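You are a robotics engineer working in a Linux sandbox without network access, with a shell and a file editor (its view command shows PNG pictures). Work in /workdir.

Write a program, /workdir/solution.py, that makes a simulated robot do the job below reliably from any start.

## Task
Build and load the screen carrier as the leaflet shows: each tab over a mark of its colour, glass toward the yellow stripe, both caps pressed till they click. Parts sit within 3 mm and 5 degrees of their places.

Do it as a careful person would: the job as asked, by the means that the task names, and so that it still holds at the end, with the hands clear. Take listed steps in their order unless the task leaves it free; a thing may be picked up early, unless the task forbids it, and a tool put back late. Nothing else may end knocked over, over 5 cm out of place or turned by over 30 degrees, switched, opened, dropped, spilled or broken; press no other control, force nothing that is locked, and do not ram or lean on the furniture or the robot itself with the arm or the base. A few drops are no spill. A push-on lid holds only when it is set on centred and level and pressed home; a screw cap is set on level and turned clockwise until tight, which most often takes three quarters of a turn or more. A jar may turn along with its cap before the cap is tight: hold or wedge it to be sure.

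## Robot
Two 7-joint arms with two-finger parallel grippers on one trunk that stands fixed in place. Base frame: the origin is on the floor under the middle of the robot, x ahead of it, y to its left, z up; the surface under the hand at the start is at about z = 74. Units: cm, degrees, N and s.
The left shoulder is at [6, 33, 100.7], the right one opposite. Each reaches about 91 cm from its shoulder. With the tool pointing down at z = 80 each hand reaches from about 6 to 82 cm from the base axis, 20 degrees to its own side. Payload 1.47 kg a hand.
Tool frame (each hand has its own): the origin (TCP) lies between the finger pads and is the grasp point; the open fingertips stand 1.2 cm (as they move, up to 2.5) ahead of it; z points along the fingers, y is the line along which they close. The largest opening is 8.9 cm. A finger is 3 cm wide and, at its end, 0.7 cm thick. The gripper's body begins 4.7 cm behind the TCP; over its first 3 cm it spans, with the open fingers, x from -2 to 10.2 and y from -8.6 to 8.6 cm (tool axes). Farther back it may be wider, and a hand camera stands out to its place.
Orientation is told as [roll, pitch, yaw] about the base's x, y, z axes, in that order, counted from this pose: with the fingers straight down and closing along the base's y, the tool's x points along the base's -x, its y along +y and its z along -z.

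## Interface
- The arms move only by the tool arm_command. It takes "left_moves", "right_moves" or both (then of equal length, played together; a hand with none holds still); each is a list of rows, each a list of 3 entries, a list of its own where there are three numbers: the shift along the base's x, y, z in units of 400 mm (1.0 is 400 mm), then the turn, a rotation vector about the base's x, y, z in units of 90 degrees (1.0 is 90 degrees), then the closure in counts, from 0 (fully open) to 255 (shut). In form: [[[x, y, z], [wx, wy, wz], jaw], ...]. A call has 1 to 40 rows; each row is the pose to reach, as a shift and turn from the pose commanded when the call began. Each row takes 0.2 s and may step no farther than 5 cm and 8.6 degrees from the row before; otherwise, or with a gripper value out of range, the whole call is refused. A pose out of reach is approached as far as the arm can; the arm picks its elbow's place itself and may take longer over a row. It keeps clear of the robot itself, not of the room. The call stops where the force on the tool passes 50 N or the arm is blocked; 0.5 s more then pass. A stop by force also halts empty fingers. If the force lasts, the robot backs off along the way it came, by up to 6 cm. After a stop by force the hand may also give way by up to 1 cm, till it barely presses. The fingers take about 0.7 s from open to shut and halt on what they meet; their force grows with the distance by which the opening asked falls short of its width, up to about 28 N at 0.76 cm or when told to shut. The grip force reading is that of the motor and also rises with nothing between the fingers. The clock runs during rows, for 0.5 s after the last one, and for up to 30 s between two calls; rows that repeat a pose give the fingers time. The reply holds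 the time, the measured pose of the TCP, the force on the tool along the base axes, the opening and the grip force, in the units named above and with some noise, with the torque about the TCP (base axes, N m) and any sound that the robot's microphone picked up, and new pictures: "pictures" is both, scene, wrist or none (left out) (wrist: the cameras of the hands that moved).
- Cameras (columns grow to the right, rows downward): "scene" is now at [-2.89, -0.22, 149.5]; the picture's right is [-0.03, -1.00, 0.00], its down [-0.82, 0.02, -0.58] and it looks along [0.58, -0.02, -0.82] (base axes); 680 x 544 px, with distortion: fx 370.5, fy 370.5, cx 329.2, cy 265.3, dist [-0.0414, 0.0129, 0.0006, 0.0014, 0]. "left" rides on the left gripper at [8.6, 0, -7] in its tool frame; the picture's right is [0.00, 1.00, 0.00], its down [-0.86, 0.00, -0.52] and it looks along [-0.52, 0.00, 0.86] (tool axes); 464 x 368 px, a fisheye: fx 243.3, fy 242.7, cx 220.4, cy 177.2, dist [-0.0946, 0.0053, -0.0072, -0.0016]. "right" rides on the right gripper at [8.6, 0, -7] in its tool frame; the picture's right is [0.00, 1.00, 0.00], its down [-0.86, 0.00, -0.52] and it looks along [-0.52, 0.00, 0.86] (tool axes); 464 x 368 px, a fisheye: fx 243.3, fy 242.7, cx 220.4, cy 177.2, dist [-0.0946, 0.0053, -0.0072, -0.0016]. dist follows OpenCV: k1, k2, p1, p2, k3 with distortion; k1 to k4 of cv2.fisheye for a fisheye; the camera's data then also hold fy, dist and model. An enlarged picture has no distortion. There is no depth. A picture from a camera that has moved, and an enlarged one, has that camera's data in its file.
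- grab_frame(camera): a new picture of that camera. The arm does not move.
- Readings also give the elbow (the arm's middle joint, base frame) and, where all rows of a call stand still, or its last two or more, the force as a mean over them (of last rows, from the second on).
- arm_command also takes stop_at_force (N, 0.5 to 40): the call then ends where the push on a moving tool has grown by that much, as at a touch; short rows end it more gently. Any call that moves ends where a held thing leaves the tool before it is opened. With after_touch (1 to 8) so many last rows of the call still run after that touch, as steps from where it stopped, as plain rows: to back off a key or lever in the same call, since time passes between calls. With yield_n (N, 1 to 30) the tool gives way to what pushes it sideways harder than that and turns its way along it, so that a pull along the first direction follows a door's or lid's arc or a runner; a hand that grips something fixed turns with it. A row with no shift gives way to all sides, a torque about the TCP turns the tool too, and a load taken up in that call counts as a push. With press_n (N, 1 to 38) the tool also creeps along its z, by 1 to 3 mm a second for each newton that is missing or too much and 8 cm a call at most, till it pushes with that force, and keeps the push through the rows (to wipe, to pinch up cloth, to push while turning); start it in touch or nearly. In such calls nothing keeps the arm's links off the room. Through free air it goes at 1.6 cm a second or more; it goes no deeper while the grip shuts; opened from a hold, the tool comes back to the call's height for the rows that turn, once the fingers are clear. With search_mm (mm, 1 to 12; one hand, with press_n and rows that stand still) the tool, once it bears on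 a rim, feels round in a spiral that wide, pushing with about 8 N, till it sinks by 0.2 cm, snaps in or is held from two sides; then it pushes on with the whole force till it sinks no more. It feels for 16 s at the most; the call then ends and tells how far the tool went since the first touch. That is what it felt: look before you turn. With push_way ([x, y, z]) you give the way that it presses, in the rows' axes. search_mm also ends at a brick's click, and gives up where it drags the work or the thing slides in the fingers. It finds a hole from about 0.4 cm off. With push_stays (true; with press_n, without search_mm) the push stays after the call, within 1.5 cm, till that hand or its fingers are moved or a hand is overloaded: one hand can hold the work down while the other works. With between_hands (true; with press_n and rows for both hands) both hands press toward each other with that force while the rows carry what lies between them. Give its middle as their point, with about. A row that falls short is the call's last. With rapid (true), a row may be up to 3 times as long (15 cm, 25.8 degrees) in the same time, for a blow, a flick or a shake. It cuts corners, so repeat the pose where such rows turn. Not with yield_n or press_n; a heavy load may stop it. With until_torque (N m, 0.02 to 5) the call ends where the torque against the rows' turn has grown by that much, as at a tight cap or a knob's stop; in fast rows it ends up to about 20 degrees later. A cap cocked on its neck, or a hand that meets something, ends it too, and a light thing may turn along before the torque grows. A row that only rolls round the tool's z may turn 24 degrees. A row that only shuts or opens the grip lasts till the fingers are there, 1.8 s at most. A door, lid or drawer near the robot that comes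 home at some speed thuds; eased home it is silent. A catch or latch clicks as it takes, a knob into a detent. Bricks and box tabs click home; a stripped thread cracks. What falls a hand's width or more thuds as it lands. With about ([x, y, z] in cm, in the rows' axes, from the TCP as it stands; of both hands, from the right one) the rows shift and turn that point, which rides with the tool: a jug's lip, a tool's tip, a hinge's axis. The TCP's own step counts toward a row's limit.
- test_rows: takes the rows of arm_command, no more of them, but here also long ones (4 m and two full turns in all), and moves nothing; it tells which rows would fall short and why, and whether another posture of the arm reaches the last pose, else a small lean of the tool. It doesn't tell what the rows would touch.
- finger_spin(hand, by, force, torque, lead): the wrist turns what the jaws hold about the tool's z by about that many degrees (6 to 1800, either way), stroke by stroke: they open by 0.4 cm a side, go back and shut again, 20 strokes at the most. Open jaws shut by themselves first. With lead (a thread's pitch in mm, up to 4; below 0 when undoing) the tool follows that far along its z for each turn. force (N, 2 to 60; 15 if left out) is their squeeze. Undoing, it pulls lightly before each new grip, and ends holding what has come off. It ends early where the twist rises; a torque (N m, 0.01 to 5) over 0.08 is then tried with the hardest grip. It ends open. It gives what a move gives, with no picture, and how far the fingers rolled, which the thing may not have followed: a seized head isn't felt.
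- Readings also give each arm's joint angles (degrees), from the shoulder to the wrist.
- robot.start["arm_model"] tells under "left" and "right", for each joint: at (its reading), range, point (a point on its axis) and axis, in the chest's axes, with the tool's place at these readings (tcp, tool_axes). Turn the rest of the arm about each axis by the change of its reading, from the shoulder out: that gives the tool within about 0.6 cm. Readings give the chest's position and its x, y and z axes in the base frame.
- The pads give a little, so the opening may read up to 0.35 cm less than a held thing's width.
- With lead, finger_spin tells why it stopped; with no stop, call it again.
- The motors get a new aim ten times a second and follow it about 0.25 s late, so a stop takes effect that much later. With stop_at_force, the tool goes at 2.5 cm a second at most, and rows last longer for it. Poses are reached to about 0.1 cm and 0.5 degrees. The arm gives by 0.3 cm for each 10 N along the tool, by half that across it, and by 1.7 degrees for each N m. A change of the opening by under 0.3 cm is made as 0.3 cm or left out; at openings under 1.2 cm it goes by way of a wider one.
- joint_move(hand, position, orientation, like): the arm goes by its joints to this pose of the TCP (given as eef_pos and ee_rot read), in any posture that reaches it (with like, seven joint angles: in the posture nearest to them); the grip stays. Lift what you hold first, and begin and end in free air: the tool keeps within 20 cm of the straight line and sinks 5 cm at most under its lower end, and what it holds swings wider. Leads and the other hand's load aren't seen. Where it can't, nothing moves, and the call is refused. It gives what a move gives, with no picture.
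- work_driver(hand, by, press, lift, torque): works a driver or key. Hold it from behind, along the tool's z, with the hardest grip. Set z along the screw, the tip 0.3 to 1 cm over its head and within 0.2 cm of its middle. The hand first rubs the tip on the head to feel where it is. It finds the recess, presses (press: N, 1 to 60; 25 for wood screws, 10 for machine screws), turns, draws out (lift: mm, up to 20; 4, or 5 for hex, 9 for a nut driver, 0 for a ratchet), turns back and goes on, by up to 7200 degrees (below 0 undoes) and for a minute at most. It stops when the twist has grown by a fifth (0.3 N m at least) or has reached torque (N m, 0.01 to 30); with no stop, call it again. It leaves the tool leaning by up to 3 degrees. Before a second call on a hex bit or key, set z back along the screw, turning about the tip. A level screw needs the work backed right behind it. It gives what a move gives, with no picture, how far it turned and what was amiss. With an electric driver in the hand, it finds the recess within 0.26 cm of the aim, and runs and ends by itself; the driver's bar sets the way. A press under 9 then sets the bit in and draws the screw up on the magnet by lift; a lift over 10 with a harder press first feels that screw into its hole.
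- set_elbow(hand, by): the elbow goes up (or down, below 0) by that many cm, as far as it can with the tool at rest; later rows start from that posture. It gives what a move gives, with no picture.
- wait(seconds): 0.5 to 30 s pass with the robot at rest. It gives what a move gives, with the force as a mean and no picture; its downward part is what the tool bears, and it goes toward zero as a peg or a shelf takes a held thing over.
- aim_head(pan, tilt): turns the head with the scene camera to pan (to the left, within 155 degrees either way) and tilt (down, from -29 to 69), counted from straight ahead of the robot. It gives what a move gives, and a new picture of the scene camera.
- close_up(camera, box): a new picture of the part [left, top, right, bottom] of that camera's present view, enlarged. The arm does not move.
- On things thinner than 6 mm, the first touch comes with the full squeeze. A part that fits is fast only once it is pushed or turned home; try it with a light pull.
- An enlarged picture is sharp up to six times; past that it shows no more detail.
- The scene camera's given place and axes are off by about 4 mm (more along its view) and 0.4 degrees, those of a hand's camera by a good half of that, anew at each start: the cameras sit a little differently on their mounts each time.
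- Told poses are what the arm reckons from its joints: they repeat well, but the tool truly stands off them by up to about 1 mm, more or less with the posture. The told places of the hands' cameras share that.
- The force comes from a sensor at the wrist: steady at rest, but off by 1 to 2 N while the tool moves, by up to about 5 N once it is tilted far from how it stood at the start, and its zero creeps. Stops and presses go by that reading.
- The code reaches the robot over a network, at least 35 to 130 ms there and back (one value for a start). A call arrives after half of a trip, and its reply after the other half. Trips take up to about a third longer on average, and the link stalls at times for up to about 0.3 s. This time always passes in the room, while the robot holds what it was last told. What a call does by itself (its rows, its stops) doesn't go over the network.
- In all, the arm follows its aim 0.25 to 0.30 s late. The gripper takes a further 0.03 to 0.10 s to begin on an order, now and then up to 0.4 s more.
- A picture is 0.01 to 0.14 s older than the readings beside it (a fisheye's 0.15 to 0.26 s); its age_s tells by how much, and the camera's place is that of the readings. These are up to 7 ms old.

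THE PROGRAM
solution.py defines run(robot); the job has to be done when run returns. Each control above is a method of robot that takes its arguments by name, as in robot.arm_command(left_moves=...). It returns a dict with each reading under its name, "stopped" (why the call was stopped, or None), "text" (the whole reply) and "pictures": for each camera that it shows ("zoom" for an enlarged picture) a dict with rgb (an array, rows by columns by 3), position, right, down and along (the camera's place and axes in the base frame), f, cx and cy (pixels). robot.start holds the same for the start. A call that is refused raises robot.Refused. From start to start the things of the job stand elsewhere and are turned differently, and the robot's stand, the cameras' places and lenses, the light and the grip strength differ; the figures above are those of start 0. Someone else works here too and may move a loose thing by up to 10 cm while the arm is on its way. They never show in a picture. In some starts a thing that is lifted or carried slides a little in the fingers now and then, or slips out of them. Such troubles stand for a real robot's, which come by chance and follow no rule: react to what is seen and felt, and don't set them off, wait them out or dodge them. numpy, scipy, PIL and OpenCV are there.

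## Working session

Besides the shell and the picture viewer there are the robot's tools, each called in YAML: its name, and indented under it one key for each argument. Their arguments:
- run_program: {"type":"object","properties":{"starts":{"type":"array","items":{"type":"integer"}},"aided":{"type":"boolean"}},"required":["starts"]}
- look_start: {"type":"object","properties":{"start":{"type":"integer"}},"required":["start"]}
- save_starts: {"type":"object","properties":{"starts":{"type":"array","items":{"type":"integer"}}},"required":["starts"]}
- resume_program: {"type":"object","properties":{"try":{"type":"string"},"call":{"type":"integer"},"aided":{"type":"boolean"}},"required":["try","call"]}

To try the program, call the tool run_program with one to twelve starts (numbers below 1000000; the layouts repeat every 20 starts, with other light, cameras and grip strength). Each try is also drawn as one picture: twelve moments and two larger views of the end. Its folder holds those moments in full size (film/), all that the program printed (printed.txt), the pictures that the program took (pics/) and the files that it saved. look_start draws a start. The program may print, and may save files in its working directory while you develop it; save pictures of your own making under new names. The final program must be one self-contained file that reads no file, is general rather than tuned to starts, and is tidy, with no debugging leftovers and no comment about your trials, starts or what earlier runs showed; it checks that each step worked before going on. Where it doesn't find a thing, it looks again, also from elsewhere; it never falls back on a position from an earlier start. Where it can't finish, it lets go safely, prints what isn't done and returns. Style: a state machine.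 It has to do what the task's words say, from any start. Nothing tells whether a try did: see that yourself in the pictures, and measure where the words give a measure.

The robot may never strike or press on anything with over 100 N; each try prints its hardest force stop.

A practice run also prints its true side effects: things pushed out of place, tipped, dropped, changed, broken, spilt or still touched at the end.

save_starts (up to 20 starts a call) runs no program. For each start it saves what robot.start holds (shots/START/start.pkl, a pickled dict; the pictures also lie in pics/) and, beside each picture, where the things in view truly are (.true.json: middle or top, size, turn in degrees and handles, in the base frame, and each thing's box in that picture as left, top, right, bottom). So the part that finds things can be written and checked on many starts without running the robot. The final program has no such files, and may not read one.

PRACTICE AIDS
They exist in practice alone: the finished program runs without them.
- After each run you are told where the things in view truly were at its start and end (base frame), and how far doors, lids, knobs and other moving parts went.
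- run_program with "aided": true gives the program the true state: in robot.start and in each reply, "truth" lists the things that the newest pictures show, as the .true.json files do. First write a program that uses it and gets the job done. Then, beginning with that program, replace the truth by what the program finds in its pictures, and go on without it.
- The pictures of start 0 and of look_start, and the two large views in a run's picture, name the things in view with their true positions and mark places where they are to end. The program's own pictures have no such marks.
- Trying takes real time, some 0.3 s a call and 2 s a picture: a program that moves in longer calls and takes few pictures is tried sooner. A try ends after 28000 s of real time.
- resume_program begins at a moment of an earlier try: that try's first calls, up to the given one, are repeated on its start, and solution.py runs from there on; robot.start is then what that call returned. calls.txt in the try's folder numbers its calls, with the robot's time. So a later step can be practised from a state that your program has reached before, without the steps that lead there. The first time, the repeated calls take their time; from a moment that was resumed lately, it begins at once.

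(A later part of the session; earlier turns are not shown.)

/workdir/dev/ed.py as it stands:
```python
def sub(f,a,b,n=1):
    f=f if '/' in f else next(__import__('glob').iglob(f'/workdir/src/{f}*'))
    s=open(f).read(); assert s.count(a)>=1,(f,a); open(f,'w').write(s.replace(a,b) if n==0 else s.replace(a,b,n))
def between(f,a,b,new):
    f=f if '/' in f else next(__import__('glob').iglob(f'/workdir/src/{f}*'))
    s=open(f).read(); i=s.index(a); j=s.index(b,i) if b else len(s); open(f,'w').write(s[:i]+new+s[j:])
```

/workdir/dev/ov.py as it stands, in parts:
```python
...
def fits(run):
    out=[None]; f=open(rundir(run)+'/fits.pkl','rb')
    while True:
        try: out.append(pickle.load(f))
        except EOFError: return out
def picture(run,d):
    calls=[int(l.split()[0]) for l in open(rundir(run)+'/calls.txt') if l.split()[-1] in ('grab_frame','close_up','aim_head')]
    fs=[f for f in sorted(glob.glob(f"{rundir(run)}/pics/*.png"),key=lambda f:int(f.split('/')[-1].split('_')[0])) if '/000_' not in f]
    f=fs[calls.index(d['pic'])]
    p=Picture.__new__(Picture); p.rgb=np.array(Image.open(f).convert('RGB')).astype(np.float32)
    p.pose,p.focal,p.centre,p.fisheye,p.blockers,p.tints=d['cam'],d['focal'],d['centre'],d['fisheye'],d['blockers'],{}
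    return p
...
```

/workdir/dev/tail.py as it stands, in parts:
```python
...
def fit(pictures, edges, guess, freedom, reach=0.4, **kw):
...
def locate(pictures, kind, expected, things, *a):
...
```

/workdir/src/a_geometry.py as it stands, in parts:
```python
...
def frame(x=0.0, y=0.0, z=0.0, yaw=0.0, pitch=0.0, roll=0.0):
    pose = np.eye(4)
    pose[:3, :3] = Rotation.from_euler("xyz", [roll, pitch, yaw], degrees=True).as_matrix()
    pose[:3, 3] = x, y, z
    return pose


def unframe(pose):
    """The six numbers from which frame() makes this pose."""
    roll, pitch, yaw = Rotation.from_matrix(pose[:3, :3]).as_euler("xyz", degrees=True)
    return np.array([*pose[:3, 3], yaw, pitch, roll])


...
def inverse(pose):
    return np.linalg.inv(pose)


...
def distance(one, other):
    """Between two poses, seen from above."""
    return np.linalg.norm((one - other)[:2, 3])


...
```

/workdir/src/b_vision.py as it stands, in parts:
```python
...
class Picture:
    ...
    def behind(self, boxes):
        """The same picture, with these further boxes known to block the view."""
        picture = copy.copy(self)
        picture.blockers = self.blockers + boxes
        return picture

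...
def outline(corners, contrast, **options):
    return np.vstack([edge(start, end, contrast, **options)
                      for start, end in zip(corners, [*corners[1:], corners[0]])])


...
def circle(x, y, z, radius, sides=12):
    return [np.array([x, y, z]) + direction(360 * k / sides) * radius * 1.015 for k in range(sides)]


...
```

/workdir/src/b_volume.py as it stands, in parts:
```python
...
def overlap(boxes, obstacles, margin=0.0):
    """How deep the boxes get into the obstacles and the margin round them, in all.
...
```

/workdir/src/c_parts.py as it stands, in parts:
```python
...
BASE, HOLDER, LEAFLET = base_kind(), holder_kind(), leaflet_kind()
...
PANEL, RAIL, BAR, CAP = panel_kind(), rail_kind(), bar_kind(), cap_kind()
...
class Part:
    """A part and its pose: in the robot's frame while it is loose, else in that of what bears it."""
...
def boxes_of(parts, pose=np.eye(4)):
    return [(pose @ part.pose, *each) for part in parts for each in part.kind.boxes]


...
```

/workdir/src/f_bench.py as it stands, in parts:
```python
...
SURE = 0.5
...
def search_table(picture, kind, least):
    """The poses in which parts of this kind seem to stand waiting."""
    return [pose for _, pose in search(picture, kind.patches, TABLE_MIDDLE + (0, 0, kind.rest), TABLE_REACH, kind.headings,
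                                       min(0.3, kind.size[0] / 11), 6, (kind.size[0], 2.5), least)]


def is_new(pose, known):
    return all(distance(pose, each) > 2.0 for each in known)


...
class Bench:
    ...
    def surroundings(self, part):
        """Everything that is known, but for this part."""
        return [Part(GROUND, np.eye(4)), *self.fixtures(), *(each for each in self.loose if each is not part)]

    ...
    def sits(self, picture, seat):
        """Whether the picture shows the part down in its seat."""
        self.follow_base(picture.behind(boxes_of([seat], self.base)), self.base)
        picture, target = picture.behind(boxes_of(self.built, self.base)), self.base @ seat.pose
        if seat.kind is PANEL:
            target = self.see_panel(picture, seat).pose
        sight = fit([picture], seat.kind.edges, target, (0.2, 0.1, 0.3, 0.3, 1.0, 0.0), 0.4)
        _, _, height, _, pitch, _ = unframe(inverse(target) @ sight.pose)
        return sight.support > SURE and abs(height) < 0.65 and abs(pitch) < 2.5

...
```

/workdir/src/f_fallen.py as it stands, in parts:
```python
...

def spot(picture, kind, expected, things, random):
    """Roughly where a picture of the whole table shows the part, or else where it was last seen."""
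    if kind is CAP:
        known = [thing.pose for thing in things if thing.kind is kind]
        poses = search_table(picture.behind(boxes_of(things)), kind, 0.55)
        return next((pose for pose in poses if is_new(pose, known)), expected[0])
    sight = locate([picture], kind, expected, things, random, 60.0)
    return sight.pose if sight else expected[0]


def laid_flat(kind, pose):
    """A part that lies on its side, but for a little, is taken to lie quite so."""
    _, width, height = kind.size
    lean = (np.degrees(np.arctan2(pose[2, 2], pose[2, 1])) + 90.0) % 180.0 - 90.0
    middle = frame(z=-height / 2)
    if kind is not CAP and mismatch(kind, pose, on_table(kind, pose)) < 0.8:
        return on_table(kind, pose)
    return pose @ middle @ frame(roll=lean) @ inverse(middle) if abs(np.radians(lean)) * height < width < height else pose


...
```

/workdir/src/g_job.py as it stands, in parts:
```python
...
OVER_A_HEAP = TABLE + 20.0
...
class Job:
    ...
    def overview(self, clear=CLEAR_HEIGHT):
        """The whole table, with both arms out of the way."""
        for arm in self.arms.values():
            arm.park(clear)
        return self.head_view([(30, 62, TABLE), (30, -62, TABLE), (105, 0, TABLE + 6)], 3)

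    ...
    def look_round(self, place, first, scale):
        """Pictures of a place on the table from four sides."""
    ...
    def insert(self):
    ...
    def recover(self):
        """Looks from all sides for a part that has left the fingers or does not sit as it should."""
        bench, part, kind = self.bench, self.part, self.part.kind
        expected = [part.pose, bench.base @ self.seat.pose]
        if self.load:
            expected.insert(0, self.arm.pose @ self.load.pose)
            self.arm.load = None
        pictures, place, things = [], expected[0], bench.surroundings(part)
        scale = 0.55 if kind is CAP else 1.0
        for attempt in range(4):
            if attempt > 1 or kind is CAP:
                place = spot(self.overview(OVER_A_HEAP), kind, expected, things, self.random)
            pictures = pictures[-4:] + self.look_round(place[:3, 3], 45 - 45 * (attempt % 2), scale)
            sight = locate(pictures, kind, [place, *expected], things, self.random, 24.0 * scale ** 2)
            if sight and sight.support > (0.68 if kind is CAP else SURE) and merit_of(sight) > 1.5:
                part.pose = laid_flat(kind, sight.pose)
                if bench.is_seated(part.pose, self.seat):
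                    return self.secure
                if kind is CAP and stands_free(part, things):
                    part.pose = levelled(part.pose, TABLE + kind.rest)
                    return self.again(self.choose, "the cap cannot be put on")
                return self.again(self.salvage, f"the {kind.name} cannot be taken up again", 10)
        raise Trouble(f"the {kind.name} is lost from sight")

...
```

```bash
cd /workdir && cat dev/ov.py dev/mod.py dev/ed.py && sed -n 1,330p src/b_vision.py
```

```text
# overlay of logged fits: ov.py RUN k,k,k [scale] [cols]
import sys,glob,pickle; sys.path.insert(0,'/workdir/dev')
from mod import *
from PIL import Image
def rundir(r): return sorted(glob.glob(f'/workdir/runs/{r}*'))[0]
def fits(run):
    out=[None]; f=open(rundir(run)+'/fits.pkl','rb')
    while True:
        try: out.append(pickle.load(f))
        except EOFError: return out
def picture(run,d):
    calls=[int(l.split()[0]) for l in open(rundir(run)+'/calls.txt') if l.split()[-1] in ('grab_frame','close_up','aim_head')]
    fs=[f for f in sorted(glob.glob(f"{rundir(run)}/pics/*.png"),key=lambda f:int(f.split('/')[-1].split('_')[0])) if '/000_' not in f]
    f=fs[calls.index(d['pic'])]
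    p=Picture.__new__(Picture); p.rgb=np.array(Image.open(f).convert('RGB')).astype(np.float32)
    p.pose,p.focal,p.centre,p.fisheye,p.blockers,p.tints=d['cam'],d['focal'],d['centre'],d['fisheye'],d['blockers'],{}
    return p
def overlay(p,edges,pose,s=2,crop=True,label=''):
    im=cv2.resize(p.rgb.astype(np.uint8),None,fx=s,fy=s,interpolation=cv2.INTER_CUBIC)
    m=match_edges(p,edges,pose,0.04); pl=moved_edges(edges,pose)
    clean=(pl[:,12]==0)|(np.sum((pl[:,:3]-p.pose[:3,3])*pl[:,6:9],1)>0)
    P=pl[clean&p.sees(pl[:,:3]),:3]
    px=lambda uv:tuple(np.round((uv+.5)*s-.5).astype(int))
    for uv in p.project(P): cv2.circle(im,px(uv),1,(255,0,0),-1)
    if len(m.points):
        for uv,e in zip(p.project(carry(pose,m.points)),m.misses(pose)): cv2.circle(im,px(uv),1,(0,255,0) if abs(e)<1 else (255,255,0),-1)
    cv2.putText(im,label,(4,16),0,.6,(255,0,255),2)
    return im
def grid(ims,cols,f='/workdir/view/a.png'):
    h=max(i.shape[0] for i in ims); w=max(i.shape[1] for i in ims)
    ims=[np.pad(i,((0,h-i.shape[0]),(0,w-i.shape[1]),(0,0))) for i in ims]; ims+=[ims[0]*0]*(-len(ims)%cols)
    Image.fromarray(np.vstack([np.hstack(ims[k:k+cols]) for k in range(0,len(ims),cols)])).save(f)
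if __name__=='__main__':
    run=sys.argv[1]; Fs=fits(run); s=float(sys.argv[3]) if len(sys.argv)>3 else 2
    grid([overlay(picture(run,Fs[int(k)]),Fs[int(k)]['edges'],Fs[int(k)]['pose'],s,label=k) for k in sys.argv[2].split(',')],int(sys.argv[4]) if len(sys.argv)>4 else 2)
import glob
exec(''.join(open(f).read() for f in sorted(glob.glob('/workdir/src/[a-f]_*.py'))))
def sub(f,a,b,n=1):
    f=f if '/' in f else next(__import__('glob').iglob(f'/workdir/src/{f}*'))
    s=open(f).read(); assert s.count(a)>=1,(f,a); open(f,'w').write(s.replace(a,b) if n==0 else s.replace(a,b,n))
def between(f,a,b,new):
    f=f if '/' in f else next(__import__('glob').iglob(f'/workdir/src/{f}*'))
    s=open(f).read(); i=s.index(a); j=s.index(b,i) if b else len(s); open(f,'w').write(s[:i]+new+s[j:])
# ---------------------------------------------------------------- pictures

HUES = {"red": (358, 9), "orange": (18, 10), "yellow": (49, 13), "green": (136, 30),
        "blue": (219, 14), "purple": (269, 20)}
CONTRASTS = {"red": (1, -0.6, -0.4), "orange": (1, 0, -0.9), "yellow": (0.5, 0.5, -0.7),
             "green": (-0.7, 1, -0.3), "blue": (-0.7, 0, 1), "purple": (0.3, -1, 0.8),
             "black": (-1, -1, -1), "white": (1, 1, 1), "plain": (1, 1, 1), "grey": (0, 0, 0), "any": (0, 0, 0)}


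def ramp(values, low, high):
    return np.clip((values - low) / (high - low), 0.0, 1.0)


def lookup(image, pixels):
    """The image's values at these fractional pixels (an array of rows of pixels)."""
    pixels = pixels.astype(np.float32)
    return cv2.remap(image, pixels[..., 0], pixels[..., 1], cv2.INTER_LINEAR,
                     borderMode=cv2.BORDER_REPLICATE)


def pierce(eye, rays, pose, low, high):
    """How far from the eye each ray enters the box; infinite if it misses."""
    start, rays = carry(inverse(pose), eye), rays @ pose[:3, :3] + 1e-9
    near, far = (low - start) / rays, (high - start) / rays
    enter, leave = np.minimum(near, far).max(-1), np.maximum(near, far).min(-1)
    return np.where((enter < leave) & (leave > 0), enter, np.inf)


class Picture:
    """A fisheye or undistorted picture, with the camera's pose and the boxes that block its view."""

    def __init__(self, data, correction=np.eye(4)):
        self.rgb = data["rgb"].astype(np.float32)
        self.focal = np.array([data["f"], data.get("fy", data["f"])])
        self.centre = np.array([data["cx"], data["cy"]])
        self.fisheye = data["dist"] if data.get("model") == "fisheye" else None
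        told = np.eye(4)
        told[:3] = np.array([data[key] for key in ("right", "down", "along", "position")]).T
        self.pose = told @ correction
        self.blockers = []
        self.tints = {}

    def behind(self, boxes):
        """The same picture, with these further boxes known to block the view."""
        picture = copy.copy(self)
        picture.blockers = self.blockers + boxes
        return picture

    def project(self, points, pose=None):
        x, y, z = np.moveaxis(carry(inverse(self.pose if pose is None else pose), points), -1, 0)
        radius = np.sqrt(x * x + y * y) + 1e-9
        scale = 1 / np.maximum(z, 1e-3) if self.fisheye is None else self.bent(np.arctan2(radius, z)) / radius
        return np.stack([x * scale * self.focal[0] + self.centre[0], y * scale * self.focal[1] + self.centre[1]], -1)

    def bent(self, angle):
        return angle * np.polyval([*self.fisheye[::-1], 1.0], angle * angle)

    def rays(self, pixels):
        flat = (pixels - self.centre) / self.focal
        radius, angles = np.linalg.norm(flat, axis=-1, keepdims=True), np.linspace(0.0, 1.1, 200)
        angle = np.arctan(radius) if self.fisheye is None else np.interp(radius, self.bent(angles), angles)
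        return np.concatenate([unit(flat) * np.sin(angle), np.cos(angle)], axis=-1) @ self.pose[:3, :3].T

    def sees(self, points):
        eye, pixels = self.pose[:3, 3], self.project(points)
        rays, depth = unit(points - eye), np.linalg.norm(points - eye, axis=-1)
        seen = np.all((pixels > 3) & (pixels < np.array(self.rgb.shape[1::-1]) - 4), axis=-1)
        if self.fisheye is not None:
            seen &= rays @ self.pose[:3, 2] > np.cos(np.radians(54.0))
        for blocker in self.blockers:
            seen &= pierce(eye, rays, *blocker) > depth - 0.3
        return seen

    def tint(self, name):
        """For each pixel, from 0 to 1, how much it has of this colour."""
        if name not in self.tints:
            smooth = cv2.GaussianBlur(self.rgb, (0, 0), 0.8)
            hue, saturation, value = cv2.split(cv2.cvtColor(smooth / 255, cv2.COLOR_RGB2HSV))
            if name in HUES:
                middle, width = HUES[name]
                tint = (ramp(np.abs(wrap(hue - middle)), 1.6 * width, width)
                        * ramp(saturation, 0.28, 0.42) * ramp(saturation * value, 0.04, 0.08))
            elif name == "plain":
                tint = ramp(sum(map(self.tint, ("table", *HUES))), 1.0, 0.0)
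            elif name == "black":
                tint = self.tint("dim") * self.tint("plain")
            else:
                tint = self.neutral_tint(name, smooth + 1, (saturation < 0.35) & (value > 0.25))
            self.tints[name] = tint.astype(np.float32)
        return self.tints[name]

    @staticmethod
    def neutral_tint(name, rgb, pale):
        """Greys are told apart by how their brightness and blueness differ from the table's."""
        logs = np.log(rgb)
        bright = logs.mean(-1)
        blue = cv2.GaussianBlur(logs[..., 2] - logs[..., :2].mean(-1), (0, 0), 1.0)
        table = pale & (blue < np.percentile(blue[pale], 15) + 0.04)
        blue = blue - np.median(blue[table])
        table = pale & (np.abs(blue) < 0.05)
        level = np.median(bright[table])
        table &= bright > level - 0.55
        nearby = cv2.GaussianBlur(np.float32(table), (0, 0), 25) + 1e-3
        bright = bright - level - cv2.GaussianBlur(np.float32(table * (bright - level)), (0, 0), 25) / nearby
        return {"table": ramp(np.abs(blue), 0.11, 0.06) * ramp(np.abs(bright + 0.1), 0.45, 0.3),
                "grey": ramp(np.abs(blue - 0.2), 0.13, 0.08) * ramp(np.abs(bright + 0.15), 0.55, 0.4),
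                "white": ramp(bright, 0.07, 0.17),
                "dim": ramp(bright, -0.15, -0.4),
                "dark": ramp(bright, -0.4, -0.65)}[name]


def stitched(zooms):
    """One picture from enlarged parts of the same view."""
    focal = zooms[0]["f"]
    spans = [(-np.array([zoom["cx"], zoom["cy"]]) * focal / zoom["f"],
              np.array(zoom["rgb"].shape[1::-1]) * focal / zoom["f"]) for zoom in zooms]
    first = np.min([corner for corner, _ in spans], axis=0)
    width, height = (np.max([corner + size for corner, size in spans], axis=0) - first).astype(int)
    rgb = np.zeros((height, width, 3), np.uint8)
    for zoom, (corner, _) in zip(zooms, spans):
        placement = np.c_[np.eye(2) * focal / zoom["f"], corner - first]
        cv2.warpAffine(zoom["rgb"], placement, (width, height), rgb, borderMode=cv2.BORDER_TRANSPARENT)
    return Picture({**zooms[0], "rgb": rgb, "cx": -first[0], "cy": -first[1]})


# ---------------------------------------------------------------- searching by colour

def patch(tint, weight, xs, ys, zs):
    """Points that should show this colour (weight over 0) or should not (under 0)."""
    points = np.array(list(itertools.product(*map(np.atleast_1d, (xs, ys, zs)))), float)
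    return tint, weight / len(points), points


def search(picture, patches, centre, reach, headings, cell, count=1, apart=(2.0, 2.0), least=0.35):
    """The level poses near the centre at which the patches agree best with the picture.

    Returns up to count pairs of a score (1 is full agreement) and a pose, the best first.
    """
    margin = int(max(np.linalg.norm(points[:, :2], axis=1).max() for *_, points in patches) / cell) + 2
    nx, ny = (np.broadcast_to(reach, 2) / cell).astype(int)
    grid = np.stack(np.meshgrid(np.arange(-nx - margin, nx + margin + 1),
                                np.arange(-ny - margin, ny + margin + 1), [0], indexing="ij"), -1)
    grid = grid[:, :, 0] * cell + centre
    layers = {}
    for height in {point[2] for *_, points in patches for point in points}:
        plane = grid + (0, 0, height)
        pixels, seen = picture.project(plane), picture.sees(plane)
        for tint in {tint for tint, _, points in patches if height in points[:, 2]}:
            layer = np.float32((2 * lookup(picture.tint(tint), pixels) - 1) * seen)
            layers[tint, height] = cv2.GaussianBlur(layer, (0, 0), 0.6)
    best = np.full((2 * nx + 1, 2 * ny + 1), -np.inf, np.float32)
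    turns = np.zeros_like(best)
    for yaw in headings:
        score = np.zeros_like(best)
        for tint, weight, points in patches:
            total = np.zeros_like(best)
            cells = np.round(carry(frame(yaw=yaw), points)[:, :2] / cell).astype(int) + margin
            for (i, j), height in zip(cells, points[:, 2]):
                total += layers[tint, height][i:i + 2 * nx + 1, j:j + 2 * ny + 1]
            score += weight * total
        turns[score > best] = yaw
        best = np.maximum(best, score)
    best = best / sum(abs(weight) * len(points) for _, weight, points in patches)
    best += 0.05 * cv2.GaussianBlur(best, (0, 0), 2.0)
    places, found = grid[margin:-margin, margin:-margin], []
    while len(found) < count and best.max() > least:
        peak = np.unravel_index(best.argmax(), best.shape)
        found.append((float(best[peak]), frame(*places[peak], turns[peak])))
        best[np.all(np.abs(carry(inverse(found[-1][1]), places)[..., :2]) < apart, axis=-1)] = -np.inf
    return found


def along_lines(picture, pose, length, width, turns):
    """The level pose, turned so that its x lies along the long lines that the picture shows round it."""
    grid = np.stack(np.meshgrid(np.arange(-length / 2, length / 2, 0.4),
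                                np.arange(-width / 2, width / 2, 0.05), [0.0]), -1)[:, :, 0]

    def sharpness(turn):
        points = carry(pose @ frame(yaw=turn), grid)
        steps = np.diff(lookup(picture.rgb, picture.project(points)).sum(-1), axis=0)
        return np.sum(np.mean(steps * picture.sees(points)[1:], axis=1) ** 2)

    return pose @ frame(yaw=max(turns, key=sharpness))


# ---------------------------------------------------------------- fitting edges

def edge(start, end, contrast, wall=True, spacing=0.4, normal=(0, 0, 1)):
    """Samples of an edge that has its face on the left, seen against the face's normal.

    Each row holds a point, the edge's direction, the way out of the face, the normal, the colour by
    which the face differs from what lies beyond, and whether a wall falls away from the edge.
    """
    start, end = np.array(start, float), np.array(end, float)
    count = max(2, int(np.linalg.norm(end - start) / spacing))
    along = unit(end - start)
    rest = [*along, *unit(np.cross(along, normal)), *normal, *unit(CONTRASTS[contrast]), wall]
    return np.array([[*(start + (end - start) * (k + 0.5) / count), *rest] for k in range(count)])


def outline(corners, contrast, **options):
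    return np.vstack([edge(start, end, contrast, **options)
                      for start, end in zip(corners, [*corners[1:], corners[0]])])


def rectangle(x, y, z, length, width):
    return [(x + i * length / 2, y + j * width / 2, z) for i, j in ((-1, -1), (1, -1), (1, 1), (-1, 1))]


def circle(x, y, z, radius, sides=12):
    return [np.array([x, y, z]) + direction(360 * k / sides) * radius * 1.015 for k in range(sides)]


def moved_edges(edges, pose):
    vectors = edges[:, 3:12].reshape(-1, 3, 3) @ pose[:3, :3].T
    return np.c_[carry(pose, edges[:, :3]), vectors.reshape(-1, 9), edges[:, 12:]]


@dataclass
class Matches:
    """Edge points of a model, and the lines in a picture on which they were found."""
    picture: Picture
    points: np.ndarray
    pixels: np.ndarray
    normals: np.ndarray
    expected: int

    def misses(self, pose, camera=None):
        return np.sum((self.picture.project(carry(pose, self.points), camera) - self.pixels)
                      * self.normals, axis=1)


def clean(edges, eye):
    """Which edge points have their face toward the eye, and no wall in sight to be taken for them."""
    sight = edges[:, :3] - eye
    return (dot(sight, edges[:, 9:12]) < 0) & (dot(sight, edges[:, 6:9]) * edges[:, 15] >= 0)


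def match_edges(picture, edges, pose, reach):
    """Looks for each visible edge point within reach (cm) of where the pose puts it."""
    placed = moved_edges(edges, pose)
    usable = clean(placed, picture.pose[:3, 3]) & picture.sees(placed[:, :3])
    edges, placed = edges[usable], placed[usable]
    if not len(edges):
        return Matches(picture, np.zeros((0, 3)), np.zeros((0, 2)), np.zeros((0, 2)), 0)
    pixels = picture.project(placed[:, :3])
    tangents = unit(picture.project(placed[:, :3] + 0.01 * placed[:, 3:6]) - pixels)
    normals = tangents[:, ::-1] * (1, -1)
    outward = picture.project(placed[:, :3] + 0.01 * placed[:, 6:9]) - pixels
    normals *= np.sign(np.sum(normals * outward, axis=1, keepdims=True))
    span = np.maximum(2.5, reach * picture.focal[0] / norm(placed[:, :3] - picture.pose[:3, 3]))[:, None]
    offsets = np.arange(-np.ceil(span.max()) - 2, np.ceil(span.max()) + 2.1, 0.5)
    lines = pixels[:, None] + offsets[:, None] * normals[:, None]
    profile = sum(lookup(picture.rgb, lines + k * tangents[:, None]) for k in (-1, 0, 1)) / 3
    slope = -2 * ndimage.gaussian_filter1d(profile, 1.5, axis=1, order=1)
    contrast = placed[:, None, 12:15]
    strength = np.where(contrast.any(axis=2), np.sum(slope * contrast, axis=2), np.linalg.norm(slope, axis=2))
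    peaks = (strength == ndimage.maximum_filter1d(strength, 3, axis=1)) & (np.abs(offsets) <= span)
    merit = peaks * (strength > 2.5) * np.sqrt(np.abs(strength)) * np.exp(-(offsets / span) ** 2)
    rows = np.flatnonzero(merit.max(axis=1) > 0)
    at = merit[rows].argmax(axis=1)
    before, top, after = (strength[rows, at + k] for k in (-1, 0, 1))
    found = offsets[at] + 0.25 * (after - before) / np.maximum(2 * top - before - after, 1e-6)
    return Matches(picture, edges[rows, :3], pixels[rows] + found[:, None] * normals[rows],
                   normals[rows], len(edges))


def adjust(misses, values, freedom, softness):
    """Robust least squares. freedom says how far each value may stray from zero."""
    freedom = np.array(freedom, float)
    free = np.flatnonzero(freedom)
    values = np.array(values, float)
    for _ in range(3):
        now = misses(values)
        slopes = np.array([(misses(values + 1e-3 * np.eye(len(values))[k]) - now) / 1e-3 for k in free]).T
        step = np.zeros(len(free))
        for _ in range(6):
            weighted = slopes.T / (1 + ((now + slopes @ step) / softness) ** 2) ** 2 / softness ** 2
            step = -np.linalg.solve(weighted @ slopes + np.diag(freedom[free] ** -2),
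                                    weighted @ now + values[free] / freedom[free] ** 2)
        values[free] += step
    return values


@dataclass
class Fit:
    pose: np.ndarray
    support: float      # the share of the visible edge points that were found in their places
    visible: int
    matches: list


def fit(pictures, edges, guess, freedom, reach=0.4):
    """Moves the pose until the edges lie on those of the pictures.

    freedom holds the leeway for x, y, z, yaw, pitch and roll in the thing's own frame.
    """
    def misses(values):
        return np.concatenate([each.misses(guess @ frame(*values)) for each in matches])

    values = np.zeros(6)
    for share in (1.0, 1.0, 0.5, 0.25, 0.1, 0.1):
        matches = [match_edges(picture, edges, guess @ frame(*values), reach * share) for picture in pictures]
        visible = sum(each.expected for each in matches)
        if len(misses(values)) < 8:
            return Fit(guess, 0.0, visible, matches)
        values = adjust(misses, values, freedom, max(0.8, 1.5 * np.percentile(np.abs(misses(values)), 75)))
    return Fit(guess @ frame(*values), np.sum(np.abs(misses(values)) < 1.0) / visible, visible, matches)


def hand_eye(views, guess):
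    """The true pose of a level thing and the camera's correction, from its matches in several views.

    Returns None if the views do not agree.
    """
    def misses(values):
        return np.concatenate([view.misses(guess @ frame(*values[6:]), view.picture.pose @ frame(*values[:6]))
                               for view in views])

    values = np.zeros(12)
    for softness in (5.0, 0.8):
        values = adjust(misses, values, (0.3, 0.3, 0.3, 0.35, 0.35, 0.35, 0.5, 0.5, 0, 3.0, 0, 0), softness)
    if np.percentile(np.abs(misses(values)), 80) > 1.0:
        return None
    return guess @ frame(*values[6:]), frame(*values[:6])
```

```bash
cd /workdir && cat > dev/capsit2.py <<'EOF'
import sys; sys.path.insert(0,'/workdir/dev')
from ov import *
import os
ANY=outline(circle(0,0,-0.12,1.085,16),"any",wall=False)
FREE=(0.2,0.1,0.3,0.3,1.0,0.0)
rows=[]
for run in sorted(os.listdir('/workdir/runs')):
    if run[:3] < sys.argv[1] or not os.path.exists(f'/workdir/runs/{run}/fits.pkl'): continue
    if not any('secure cap' in l or 'check cap' in l for l in open(f'/workdir/runs/{run}/log.txt')): continue
    try: F=fits(run)
    except Exception as e: continue
    for k,d in enumerate(F):
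        if d and len(d['edges'])==len(CAP.edges) and tuple(d['freedom'])==FREE and d['edges'].shape==CAP.edges.shape and np.allclose(d['edges'],CAP.edges):
            try: p=picture(run,d)
            except Exception as e: continue
            r=[]
            for E in (CAP.edges,ANY,CAP.contour):
                q=p.behind(boxes_of([Part(CAP,d['guess'])])) if E is CAP.contour else p
                s=fit([q],E,d['guess'],FREE,0.4); r.append((s.support,s.visible,unframe(inverse(d['guess'])@s.pose)[2]))
            # negative: the same test a little along the bar, where there is no cap
            n=[]
            for dx in (-5,5):
                g=d['guess']@frame(x=dx)
                n.append(max(fit([p],ANY,g,FREE,0.4).support,0))
                n.append(fit([p.behind(boxes_of([Part(CAP,g)]))],CAP.contour,g,FREE,0.4).support)
            rows.append((run,k,r,n))
rows.sort(key=lambda r:r[2][0][0])
for run,k,r,n in rows[:14]+rows[-3:]: print(run,k,' | '.join(f'{a:.2f}/{b} {c:.2f}' for a,b,c in r),' neg',np.round(n,2))
A=np.array([[x[0] for x in r[2]] for r in rows]); print(len(A)); print(np.percentile(A,[0,2,5,10,50],axis=0).round(2))
N=np.array([r[3] for r in rows]); print(np.percentile(N,[50,90,98,100],axis=0).round(2))
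EOF
python dev/capsit2.py 030
```

```text
044_start112 89 0.41/32 0.08 | 0.72/32 0.04 | 0.74/35 0.00  neg [0.41 0.42 0.31 0.25]
043_start77 80 0.56/32 -0.04 | 0.81/32 -0.04 | 0.74/19 -0.07  neg [0.34 0.36 0.25 0.33]
044_start113 89 0.59/32 0.10 | 0.78/32 0.01 | 0.61/28 -0.03  neg [0.44 0.54 0.   0.14]
043_start77 82 0.66/32 -0.07 | 0.84/32 -0.15 | 0.66/32 -0.13  neg [0.09 0.3  0.22 0.21]
043_start77 88 0.69/32 0.01 | 0.69/32 0.01 | 0.75/36 0.01  neg [0.19 0.31 0.19 0.24]
044_start113 91 0.72/32 0.06 | 0.72/32 -0.01 | 0.61/31 -0.10  neg [0.47 0.58 0.22 0.19]
044_start113 97 0.72/32 -0.02 | 0.72/32 -0.02 | 0.76/34 -0.10  neg [0.44 0.21 0.28 0.26]
043_start106 81 0.81/32 -0.18 | 0.84/32 -0.18 | 0.64/28 -0.08  neg [0.25 0.3  0.   0.13]
043_start109 99 0.81/32 -0.00 | 0.81/32 -0.00 | 0.84/38 0.04  neg [0.19 0.32 0.41 0.24]
041_start75 102 0.84/32 -0.10 | 0.84/32 -0.10 | 0.74/35 -0.09  neg [0.12 0.27 0.16 0.18]
043_start106 79 0.84/32 -0.08 | 0.84/32 -0.08 | 0.66/29 -0.04  neg [0.25 0.38 0.12 0.24]
044_start110 89 0.84/32 0.01 | 0.88/32 0.01 | 0.85/33 -0.10  neg [0.25 0.23 0.5  0.59]
044_start110 99 0.84/32 -0.01 | 0.84/32 -0.01 | 0.76/34 -0.19  neg [0.19 0.21 0.34 0.19]
044_start115 79 0.84/32 0.09 | 0.84/32 0.09 | 0.73/33 0.04  neg [0.09 0.18 0.25 0.21]
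044_start118 82 1.00/32 0.01 | 1.00/32 0.01 | 0.82/28 -0.11  neg [0.31 0.46 0.22 0.26]
044_start119 82 1.00/32 0.01 | 1.00/32 0.01 | 0.81/21 -0.11  neg [0.25 0.32 0.5  0.28]
044_start119 84 1.00/32 -0.18 | 1.00/32 -0.18 | 0.64/28 -0.22  neg [0.25 0.32 0.5  0.42]
86
[[0.41 0.69 0.  ]
 [0.58 0.72 0.61]
 [0.7  0.79 0.64]
 [0.83 0.84 0.66]
 [0.94 0.94 0.8 ]]
[[0.28 0.26 0.27 0.24]
 [0.44 0.45 0.44 0.41]
 [0.5  0.55 0.57 0.5 ]
 [0.53 0.7  0.69 0.59]]
```

```bash
cd /workdir && grep -A60 "^recover" runs/044_start112/log.txt | grep -v "^    #" | cut -c1-220 | head -20; echo; grep -A60 "^recover cap" runs/044_start111/log.txt | grep -v "^    #" | cut -c1-220 | head; grep -n "def overlap" -A22 src/*.py; cat src/d_arm.py
```

```text
recover purple screen step 6
      locate case1 sup 0.78 of 542 at [56.6 -13.1 81.9 80.4 -0.0 -5.4] truth [-0.02 0.08 0.07] tilt 5 own 5
!! AGAIN the purple screen cannot be taken up again
salvage purple screen step 6
      grip left c2.2 span 0.3 ov 0.0 tip [0.0 0.0 -1.3] dir [0.0 0.0 -1.0] at [56.96 -13.21 82.60] [0.0 0.0 -1.0]
      shove ways [0 0 9] [-0 -0 5] [-3 3 8] [-3 -3 8]
inspect purple screen step 6
      held truth: rel [0.03 0.02 0.60] yaw 0.1 tilt 0 own 0
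      held truth: rel [0.03 0.02 0.60] yaw 0.1 tilt 0 own 0
      hand3 0.84/100 moved [-0.1 -0.1 0.4 -0.0 -0.1 -0.8] truth [0.10 0.20 0.21] 0.1
      held truth: rel [0.07 0.04 0.59] yaw -0.1 tilt 0 own 0
      held truth: rel [0.07 0.04 0.59] yaw -0.1 tilt 0 own 0
      hand4 0.67/246 moved [0.2 0.1 0.5 -0.2 -0.1 1.1] truth [-0.10 -0.07 0.07] 0.1
      in hand [-0.0 -0.0 0.7 180.0 -0.0 0.0] truth [0.02 0.04 0.13] -0.1 -> align
align purple screen step 6
      held truth: rel [0.07 -0.03 0.14] yaw -0.3 tilt 0 own 0
      load moved [-0.00 0.00 0.00 0.00 0.00 -0.00] truth [0.07 -0.03 0.14] -0.3 tilt 0
      fit48 pic201 group sup 0.98 of 443 moved [-0.05 -0.09 0.00 0.07 0.00 0.00] at [59.14 11.62 74.00 -98.69] 
insert purple screen step 6
      short ok

recover cap step 13
      search pic449 cap 1.7s 0.76[84.2 -7.6 0.0] 0.71[85.2 -14.6 0.0] 0.70[46.6 5.0 0.0] 0.67[84.6 -4.6 0.0] 0.66[84.2 -10.4 0.0] 0.66[90.2 23.8 0.0]
      locate case7 sup 0.00 of 0 at [53.5 -32.8 75.7 0.0 0.0 0.0] truth [-1.85 25.07 10.35] tilt 0 own 0
      search pic463 cap 1.7s 0.75[84.2 -7.6 0.0] 0.72[46.6 5.0 0.0] 0.68[84.6 -4.6 0.0] 0.67[85.2 -14.6 0.0] 0.67[84.2 -10.4 0.0] 0.66[90.2 23.8 0.0]
      locate case8 sup 0.00 of 0 at [53.5 -32.8 75.7 0.0 0.0 0.0] truth [-1.85 25.07 10.35] tilt 0 own 0
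      search pic478 cap 1.7s 0.76[84.2 -7.6 0.0] 0.70[46.6 5.0 0.0] 0.69[85.2 -14.6 0.0] 0.68[84.6 -4.6 0.0] 0.67[84.2 -10.4 0.0] 0.67[90.2 23.8 0.0]
      locate case9 sup 0.54 of 311 at [85.8 -8.2 76.4 -17.4 0.2 3.2] truth [-17.06 0.87 9.50] tilt 0 own 3
      search pic492 cap 1.7s 0.76[84.2 -7.6 0.0] 0.69[46.6 5.0 0.0] 0.67[84.6 -4.6 0.0] 0.67[85.2 -14.6 0.0] 0.67[84.2 -10.4 0.0] 0.66[90.2 23.8 0.0]
      locate case10 sup 0.59 of 305 at [85.8 -8.4 77.5 -61.7 26.1 40.1] truth [-14.72 -7.95 9.19] tilt 0 own 47
GIVE UP the cap is lost from sight
src/b_volume.py:53:def overlap(boxes, obstacles, margin=0.0):
src/b_volume.py-54-    """How deep the boxes get into the obstacles and the margin round them, in all.
src/b_volume.py-55-
src/b_volume.py-56-    Each is a pose with two corners. The boxes may have many poses each, and there is a sum for each of them.
src/b_volume.py-57-    """
src/b_volume.py-58-    total = np.zeros(boxes[0][0].shape[:-2])
src/b_volume.py-59-    for (poses, low, high), (pose, other_low, other_high) in itertools.product(boxes, obstacles):
src/b_volume.py-60-        local, half, other_half = inverse(pose) @ poses, (high - low) / 2, (other_high - other_low) / 2
src/b_volume.py-61-        offset = carry(local, [low + half]).reshape(*total.shape, 3) - other_low - other_half
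src/b_volume.py-62-        near = np.all(np.abs(offset) < other_half + np.abs(local[..., :3, :3]) @ half + margin, axis=-1)
src/b_volume.py-63-        if near.any():
src/b_volume.py-64-            turns = local[near][:, :3, :3]
src/b_volume.py-65-            own = np.swapaxes(turns, 1, 2)
src/b_volume.py-66-            crossed = [unit(np.cross(own, axis) + 1e-6) for axis in np.eye(3)]
src/b_volume.py-67-            axes = np.concatenate([own, np.broadcast_to(np.eye(3), own.shape), *crossed], axis=1)
src/b_volume.py-68-            gaps = np.abs(dot(axes, offset[near][:, None])) - np.abs(axes @ turns) @ half - np.abs(axes) @ other_half
src/b_volume.py-69-            total[near] += np.maximum(0.0, margin - gaps.max(axis=1))
src/b_volume.py-70-    return total
src/b_volume.py-71-
src/b_volume.py-72-
src/b_volume.py-73-class Clues:
src/b_volume.py-74-    """What a picture shows beyond the known blocks: for each colour, from -1 (not here) to 1 (here, and new)."""
src/b_volume.py-75-
# ---------------------------------------------------------------- arms

SHOULDERS = {"left": np.array([6.0, 33.0, 100.7]), "right": np.array([6.0, -33.0, 100.7])}
UPPER_ARM, FOREARM, FOREARM_BEND = 29.77, 35.11, np.radians(12.75)
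WRIST_BACK, WRIST_ASIDE = 24.7, 7.6
STRETCH = 64.2
IMPOSSIBLE = 100.0
FULL_OPENING, SHUT = 8.89, 255
FINGERTIP = 2.5
CAMERA = np.array([8.6, 0.0, -7.0])
CLEAR_HEIGHT = TABLE + 12.6


def posture(hand, tools):
    """With the elbow up: shoulder-to-wrist distance, wrist bend, and wrist roll (0 to 360)."""
    reach, along, across = tools[..., :3, 3] - SHOULDERS[hand], tools[..., :3, 2], tools[..., :3, 0]
    forearm = unit(reach * (1, 1, 0))
    for _ in range(4):
        aside = unit(forearm - along * dot(forearm, along)[..., None])
        span = reach - WRIST_BACK * along - WRIST_ASIDE * aside
        stretch = norm(span)
        cosine = (stretch ** 2 + FOREARM ** 2 - UPPER_ARM ** 2) / (2 * stretch * FOREARM)
        slope = (np.arcsin(span[..., 2] / stretch) - np.arccos(np.clip(cosine, -1, 1)) - FOREARM_BEND)[..., None]
        forearm = np.cos(slope) * unit(span * (1, 1, 0)) + np.sin(slope) * (0, 0, 1)
    bend = np.degrees(np.arccos(np.clip(dot(forearm, along), -1, 1)))
    roll = np.degrees(np.arctan2(dot(np.cross(aside, across), along), -dot(aside, across))) % 360.0
    return stretch, bend, roll


def strain(hand, tools):
    """How awkward tool poses are for the arm; IMPOSSIBLE or more if it can't take them."""
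    stretch, bend, roll = posture(hand, tools)
    room = np.minimum(roll, 360.0 - roll)
    beyond = np.maximum(0.0, np.max([stretch - STRETCH, (18.0 - bend) / 5, (12.0 - room) / 5], axis=0))
    return (np.maximum(0.0, stretch - 63.0) + np.maximum(0.0, 30.0 - bend) / 6
            + (np.maximum(0.0, 45.0 - room) / 18) ** 2 + IMPOSSIBLE * (beyond + (beyond > 0)))


def within_reach(hand, tool, limit=STRETCH):
    """The pose, drawn level toward the shoulder until the arm reaches it."""
    for _ in range(8):
        excess = posture(hand, tool)[0] - limit
        if excess <= 0:
            break
        tool = shifted(tool, unit((SHOULDERS[hand] - tool[:3, 3]) * (1, 1, 0)) * (excess + 0.02))
    return tool


def fingertip(opening):
    """How far the fingertips stand ahead of the tool point."""
    return np.interp(opening, (2.4, 6.8, FULL_OPENING), (FINGERTIP, 1.9, 1.2))


def finger_boxes(tools, opening):
    """The two fingers, at one or many poses and openings."""
    boxes = []
    for side in (-1, 1):
        tips = tools.copy()
        tips[..., :3, 3] += (tools[..., :3, 1].T * side * opening / 2 + tools[..., :3, 2].T * fingertip(opening)).T
        boxes += [(tips, *box(0.0, side * thickness / 2, low, high, 3.0, thickness))
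                  for thickness, low, high in ((0.9, -0.6, -0.3), (1.55, -2.0, -0.6), (2.6, -5.5, -2.0))]
    return boxes


def hand_boxes(tools, opening):
    """Wrist, body, camera, linkage and fingers."""
    return [(tools, *box(0.0, 0.0, -28.0, -14.0, 10.0, 10.0)), (tools, *box(0.0, 0.0, -14.0, -6.5, 8.5, 11.0)),
            (tools, *box(7.7, 0.0, -10.0, -4.7, 7.0, 6.0)), (tools, *box(0.0, 0.0, -8.0, -4.0, 4.0, 15.0)),
            *finger_boxes(tools, opening)]


def gripper_boxes(opening):
    """What the gripper hides from its own camera, as boxes in the tool's frame."""
    half, tip = opening / 2, fingertip(opening)
    boxes = [box(0.0, 0.0, -8.0, -4.6, 8.8, 13.0)]
    for side in (-1, 1):
        boxes += [box(0.0, side * (half + 0.8), tip - 4.3, tip + 0.25, 3.5, 1.75),
                  box(0.0, side * (0.8 * half + 1.5), -5.0, tip - 3.6, 4.0, 0.4 * half + 2.8),
                  box(0.0, side * 5.0, -5.0, -3.3, 4.0, 7.2)]
    return boxes


def steps(way, pace):
    return [pose for start, end in zip(way, way[1:]) for pose in glide(start, end, pace)]


class Arm:
    """One arm with its gripper and camera. It keeps track of the pose that was last commanded."""

    def __init__(self, link, hand):
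        self.link, self.hand = link, hand
        self.jaw = 0
        self.aim = self.pose
        self.load = None    # the part that it holds, with its pose in the tool's frame
        self.camera_correction = np.eye(4)

    def look(self):
        data = self.link.call("grab_frame", camera=self.hand)["pictures"][self.hand]
        return Picture(data, self.camera_correction).behind([(self.pose, *each) for each in gripper_boxes(self.opening)])

    def reading(self, name):
        return self.link.readings[f"{self.hand}_{name}"]

    @property
    def pose(self):
        roll, pitch, yaw = self.reading("ee_rot")
        return frame(*self.reading("eef_pos"), yaw, pitch, roll) @ DOWN

    @property
    def opening(self):
        return self.reading("opening")

    @property
    def force(self):
        return np.array(self.reading("wrist_force"))

    @property
    def twisted(self):
        """Whether the shoulder has turned so far that it will soon be at its end."""
        return max(np.abs(self.reading("joint angles"))[[0, 2]]) > 140.0

    @property
    def roll(self):
        """Of the wrist, from 0 to 360."""
        return 180.0 + self.reading("joint angles")[6] * np.sign(SHOULDERS[self.hand][1])

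    def play(self, poses, **options):
        """Sends the poses as rows. Returns why the arm stopped, or None."""
        while poses:
            rows = []
            for tool in poses[:40]:
                turn = Rotation.from_matrix(tool[:3, :3] @ self.aim[:3, :3].T).as_rotvec(degrees=True)
                if np.linalg.norm(turn) > 170.0:
                    break
                shift = tool[:3, 3] - self.aim[:3, 3]
                rows.append([(shift / 40.0).tolist(), (turn / 90.0).tolist(), self.jaw])
            way, poses = [self.aim, *poses[:len(rows)]], poses[len(rows):]
            reply = self.link.call("arm_command", **{f"{self.hand}_moves": rows}, **options)
            self.aim, stopped = way[-1], reply["stopped"]
            if not stopped and "out of reach" in reply["text"] and not self.is_at(self.aim):
                stopped = "out of reach"
            if stopped and "row's line" in stopped:
                start, end = min(zip(way, way[1:]), key=lambda row: self.error(row[1])[0])
                line = unit((end - start)[:3, 3])
                self.aim = shifted(end, line * ((self.pose - end)[:3, 3] @ line))
            elif stopped or "press_n" in options:
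                self.aim = self.pose
            if stopped and "left the tool" in stopped and self.load:
                raise Dropped
            if stopped:
                return stopped
        return None

    def set_jaw(self, opening):
        self.jaw = int(round(SHUT * (1 - min(opening, FULL_OPENING) / FULL_OPENING)))

    def grip(self, opening, by=(0.0, 0.0, 0.0)):
        """Sets the opening (0 squeezes), with a small shift of the tool if asked."""
        self.set_jaw(opening)
        self.play([shifted(self.aim, by)] * 2)

    def pinches(self, span, slack=0.16):
        """Whether the fingers have stopped on something of that width."""
        return -0.24 - 0.03 * span < self.opening - span < slack

    def move(self, *waypoints, pace=3.0, rest=1, **options):
        poses = steps([self.aim, *waypoints], pace)
        return self.play(poses + poses[-1:] * rest, **options)

    def feel(self, *waypoints, force, pace=0.5):
        """Moves slowly through the poses. Tells whether it met that force on the way."""
        return self.move(*waypoints, pace=pace, rest=0, stop_at_force=force) is not None

    def error(self, tool):
        """Distance and angle from the measured pose to this one."""
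        turn = Rotation.from_matrix(tool[:3, :3] @ self.pose[:3, :3].T).magnitude()
        return np.linalg.norm(tool[:3, 3] - self.pose[:3, 3]), np.degrees(turn)

    def is_at(self, tool):
        apart, angle = self.error(tool)
        return apart < 0.5 and angle < 2.0

    def settle(self, tool):
        """Trims the pose in free air. Moves go by steps of 0.1 cm and 0.5 degrees, so less is left."""
        shift = (tool - self.pose)[:3, 3]
        turn = Rotation.from_matrix(tool[:3, :3] @ self.pose[:3, :3].T).as_rotvec(degrees=True)
        shift, turn = shift * (np.abs(shift) > 0.07), turn * (np.abs(turn) > 0.35)
        if shift.any() or turn.any():
            trimmed = shifted(self.aim, shift)
            trimmed[:3, :3] = Rotation.from_rotvec(turn, degrees=True).as_matrix() @ trimmed[:3, :3]
            self.move(trimmed, rest=0)
        self.aim = tool

    def lifted(self, tool, clear, limit=STRETCH):
        """The pose, raised till the hand and its load are over that height, and within reach."""
        boxes = hand_boxes(tool, 0.0) + (boxes_of([self.load], tool) if self.load else [])
        return within_reach(self.hand, raised(tool, max(0.0, clear - corners_of(boxes)[:, 2].min())), limit)

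    def route(self, tool, clear):
        """Up, across and down to the pose, with the wrist rolling the way that it has room for."""
        up, over = self.lifted(self.aim, clear), self.lifted(tool, clear)
        rolls = np.unwrap([self.roll, *posture(self.hand, np.array(glide(up, over, 3.0)))[2]], period=360.0)
        across = [self.lifted(pose, clear, STRETCH + 0.3) for pose in glide(up, over, 3.0, rolls[-1] // 360)]
        return glide(self.aim, up, 3.0) + steps([up, *across], 4.5) + glide(over, tool, 3.0)

    def travel(self, tool, opening=None, clear=CLEAR_HEIGHT):
        """Goes to the pose, over everything on the table."""
        if opening is not None:
            self.set_jaw(opening)
        if abs(self.reading("joint angles")[2]) > 40.0 and not self.load:
            self.link.call("set_elbow", hand=self.hand, by=20.0)
        for attempt in range(3):
            near = distance(tool, self.pose) < 1.5 and self.error(tool)[1] < 5.0
            poses = glide(self.aim, tool, 3.0) if near else self.route(tool, clear + 3.0 * attempt)
            stopped = self.play(poses + poses[-1:] * 2)
            if self.is_at(tool) and (attempt or not self.twisted):
                return
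            self.aim = self.pose
            if self.twisted or attempt and stopped == "out of reach":
                self.unwind(self.lifted(tool, clear + 8.0))
        raise Trouble(f"the {self.hand} arm does not get to where it is needed")

    def unwind(self, tool):
        """Takes a fresh posture at this pose, going by the joints."""
        self.move(within_reach(self.hand, raised(self.aim, max(0.0, tool[2, 3] - self.aim[2, 3]))))
        x, y, z, yaw, pitch, roll = unframe(tool @ DOWN).tolist()
        side = 1.0 if self.hand == "left" else -1.0
        _, bend, wrist = posture(self.hand, tool)
        like = [-side * bearing(tool[:3, 3] - SHOULDERS[self.hand]), 20.0, 0.0, 100.0, 0.0, bend,
                side * (wrist - 180.0)]
        try:
            self.link.call("joint_move", hand=self.hand, position=[x, y, z],
                           orientation=[roll, pitch, yaw], like=[float(v) for v in like])
        except self.link.robot.Refused:
            pass
        self.aim = self.pose

    def park(self, clear=CLEAR_HEIGHT):
        side = np.sign(SHOULDERS[self.hand][1])
        place = frame(36.0, 57.0 * side, 102.0, 180.0 + 40.0 * side) @ DOWN
        if distance(self.pose, place) > 1.0:
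            self.travel(self.lifted(place, clear), clear=clear)


class Link:
    """The connection to the robot, with its newest readings and the sounds that it has heard."""

    def __init__(self, robot):
        self.robot = robot
        self.readings = dict(robot.start)
        self.sounds = []

    def call(self, control, **arguments):
        reply = getattr(self.robot, control)(**arguments)
        self.readings.update(reply)
        self.sounds += re.findall(r"\w+", " ".join(re.findall(r"heard:(.*)", reply["text"])))
        return reply
```

```bash
cd /workdir && cat > /tmp/e1.py <<'EOF'
import sys; sys.path.insert(0,'/workdir/dev')
from ed import *
sub('f_bench','''min(0.3, kind.size[0] / 11), 6, (kind.size[0], 2.5), least)]''','''min(0.3, kind.size[0] / 11), 12, (kind.size[0], 2.5), least)]''')
between('f_fallen','def spot(','def laid_flat','''def spot(picture, kind, expected, things, searched, random):
    """Roughly where a picture of the whole table shows the part, or else where it was last seen."""
    if kind is not CAP:
        sight = locate([picture], kind, expected, things, random, 60.0)
        return sight.pose if sight else expected[0]
    known = [thing.pose for thing in things if thing.kind is CAP]
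    paper = boxes_of(thing for thing in things if thing.kind is LEAFLET)    # is as white as a cap
    poses = [pose for pose in search_table(picture.behind(boxes_of(things)), CAP, 0.55) if is_new(pose, known)]
    return min(poses + expected[:1],
               key=lambda pose: (not is_new(pose, searched), overlap(boxes_of([Part(CAP, pose)]), paper, 3.0) > 0))


''')
sub('g_job','''        pictures, place, things = [], expected[0], bench.surroundings(part)
        scale = 0.55 if kind is CAP else 1.0
        for attempt in range(4):
            if attempt > 1 or kind is CAP:
                place = spot(self.overview(OVER_A_HEAP), kind, expected, things, self.random)
            pictures = pictures[-4:] + self.look_round(place[:3, 3], 45 - 45 * (attempt % 2), scale)
''','''        pictures, searched, place, things = [], [], expected[0], bench.surroundings(part)
        scale, on_the_spot = (0.55, int(distance(place, expected[-1]) < 3.0)) if kind is CAP else (1.0, 2)
        for attempt in range(6):
            if attempt >= on_the_spot:
                place = spot(self.overview(OVER_A_HEAP), kind, expected, things, searched[-3:], self.random)
            searched.append(place)
            pictures = pictures[-4:] + self.look_round(place[:3, 3], 45 - 45 * (attempt % 2), scale)
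''')
sub('f_bench','''        sight = fit([picture], seat.kind.edges, target, (0.2, 0.1, 0.3, 0.3, 1.0, 0.0), 0.4)
        _, _, height, _, pitch, _ = unframe(inverse(target) @ sight.pose)
        return sight.support > SURE and''','''        edges, least = (CAP.contour, 0.55) if seat.kind is CAP else (seat.kind.edges, SURE)
        sight = fit([picture], edges, target, (0.2, 0.1, 0.3, 0.3, 1.0, 0.0), 0.4)
        _, _, height, _, pitch, _ = unframe(inverse(target) @ sight.pose)
        return sight.support > least and''') if 0 else None
EOF
python /tmp/e1.py; grep -n "distance" src/a_geometry.py; sed -n 1,133p src/a_geometry.py | head -60; cat dev/capstat.py
```

```text
72:def distance(one, other):
"""Builds and loads the screen carrier: panels, rails, screens, keeper bar, caps.

Lengths are in cm and angles in degrees. A pose is a 4 x 4 matrix in the robot's base frame.
A part's own frame has x along the part, y across it and its origin in the middle of its top.
The carrier's frame lies on the table under the base's middle, with x away from the stripe.
"""
import copy
import itertools
import re
from collections import Counter
from contextlib import suppress
from dataclasses import dataclass, field, replace
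from functools import cache, cached_property

import cv2
import numpy as np
from scipy import ndimage
from scipy.optimize import linear_sum_assignment
from scipy.spatial.transform import Rotation

TABLE = 74.0
DOWN = np.diag([-1.0, 1.0, -1.0, 1.0])


class Trouble(Exception):
    """A step did not work, and the job cannot go on from here."""


class Dropped(Exception):
    """The part has left the fingers."""


# ---------------------------------------------------------------- poses

def frame(x=0.0, y=0.0, z=0.0, yaw=0.0, pitch=0.0, roll=0.0):
    pose = np.eye(4)
    pose[:3, :3] = Rotation.from_euler("xyz", [roll, pitch, yaw], degrees=True).as_matrix()
    pose[:3, 3] = x, y, z
    return pose


def unframe(pose):
    """The six numbers from which frame() makes this pose."""
    roll, pitch, yaw = Rotation.from_matrix(pose[:3, :3]).as_euler("xyz", degrees=True)
    return np.array([*pose[:3, 3], yaw, pitch, roll])


def stacked(turns, places):
    """Many poses at once."""
    poses = np.tile(np.eye(4), (len(turns), 1, 1))
    poses[:, :3, :3], poses[:, :3, 3] = turns, places
    return poses


def inverse(pose):
    return np.linalg.inv(pose)


def carry(pose, points):
    """The points, moved by the pose; by each pose, if there are several."""
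import sys,re,glob
for pre in sys.argv[1:]:
  for d in sorted(glob.glob(f'/workdir/runs/{pre}*')):
    L=open(d+'/log.txt').read().split('\n'); 
    for i,l in enumerate(L):
        if l.startswith('insert cap'):
            out=[]; 
            pl=next(x for x in L[i::-1] if x.startswith('      plan')); tilt=pl.split('] [')[-1].split()
            home=86+float(tilt[2])
            for m in L[i+1:i+16]:
                if m.startswith(('choose','align','recover')): out.append(m.split()[0]); break
                p=re.search(r'n\d+ \[(\S+) (\S+) (\S+)\]',m)
                if p and 'stop_at_force\': 10' in m: out.append(f"feel {float(p[3])-home:.2f}"+('*' if 'force changed' in m else ''))
                if p and 'search_mm' in m: out.append(f"search {float(p[3])-home:.2f} "+re.search(r'touch: (\[.*?\])',m+'touch: []')[1]+(' SNAP' if 'snap' in m else ''))
                s=re.search(r'cap sup (\S+)',m)
                if s: out.append('sits '+s[1])
            print(d[-7:].strip('start_'),'off',tilt[0],'tilt',tilt[4],*out,sep=' | ')
```

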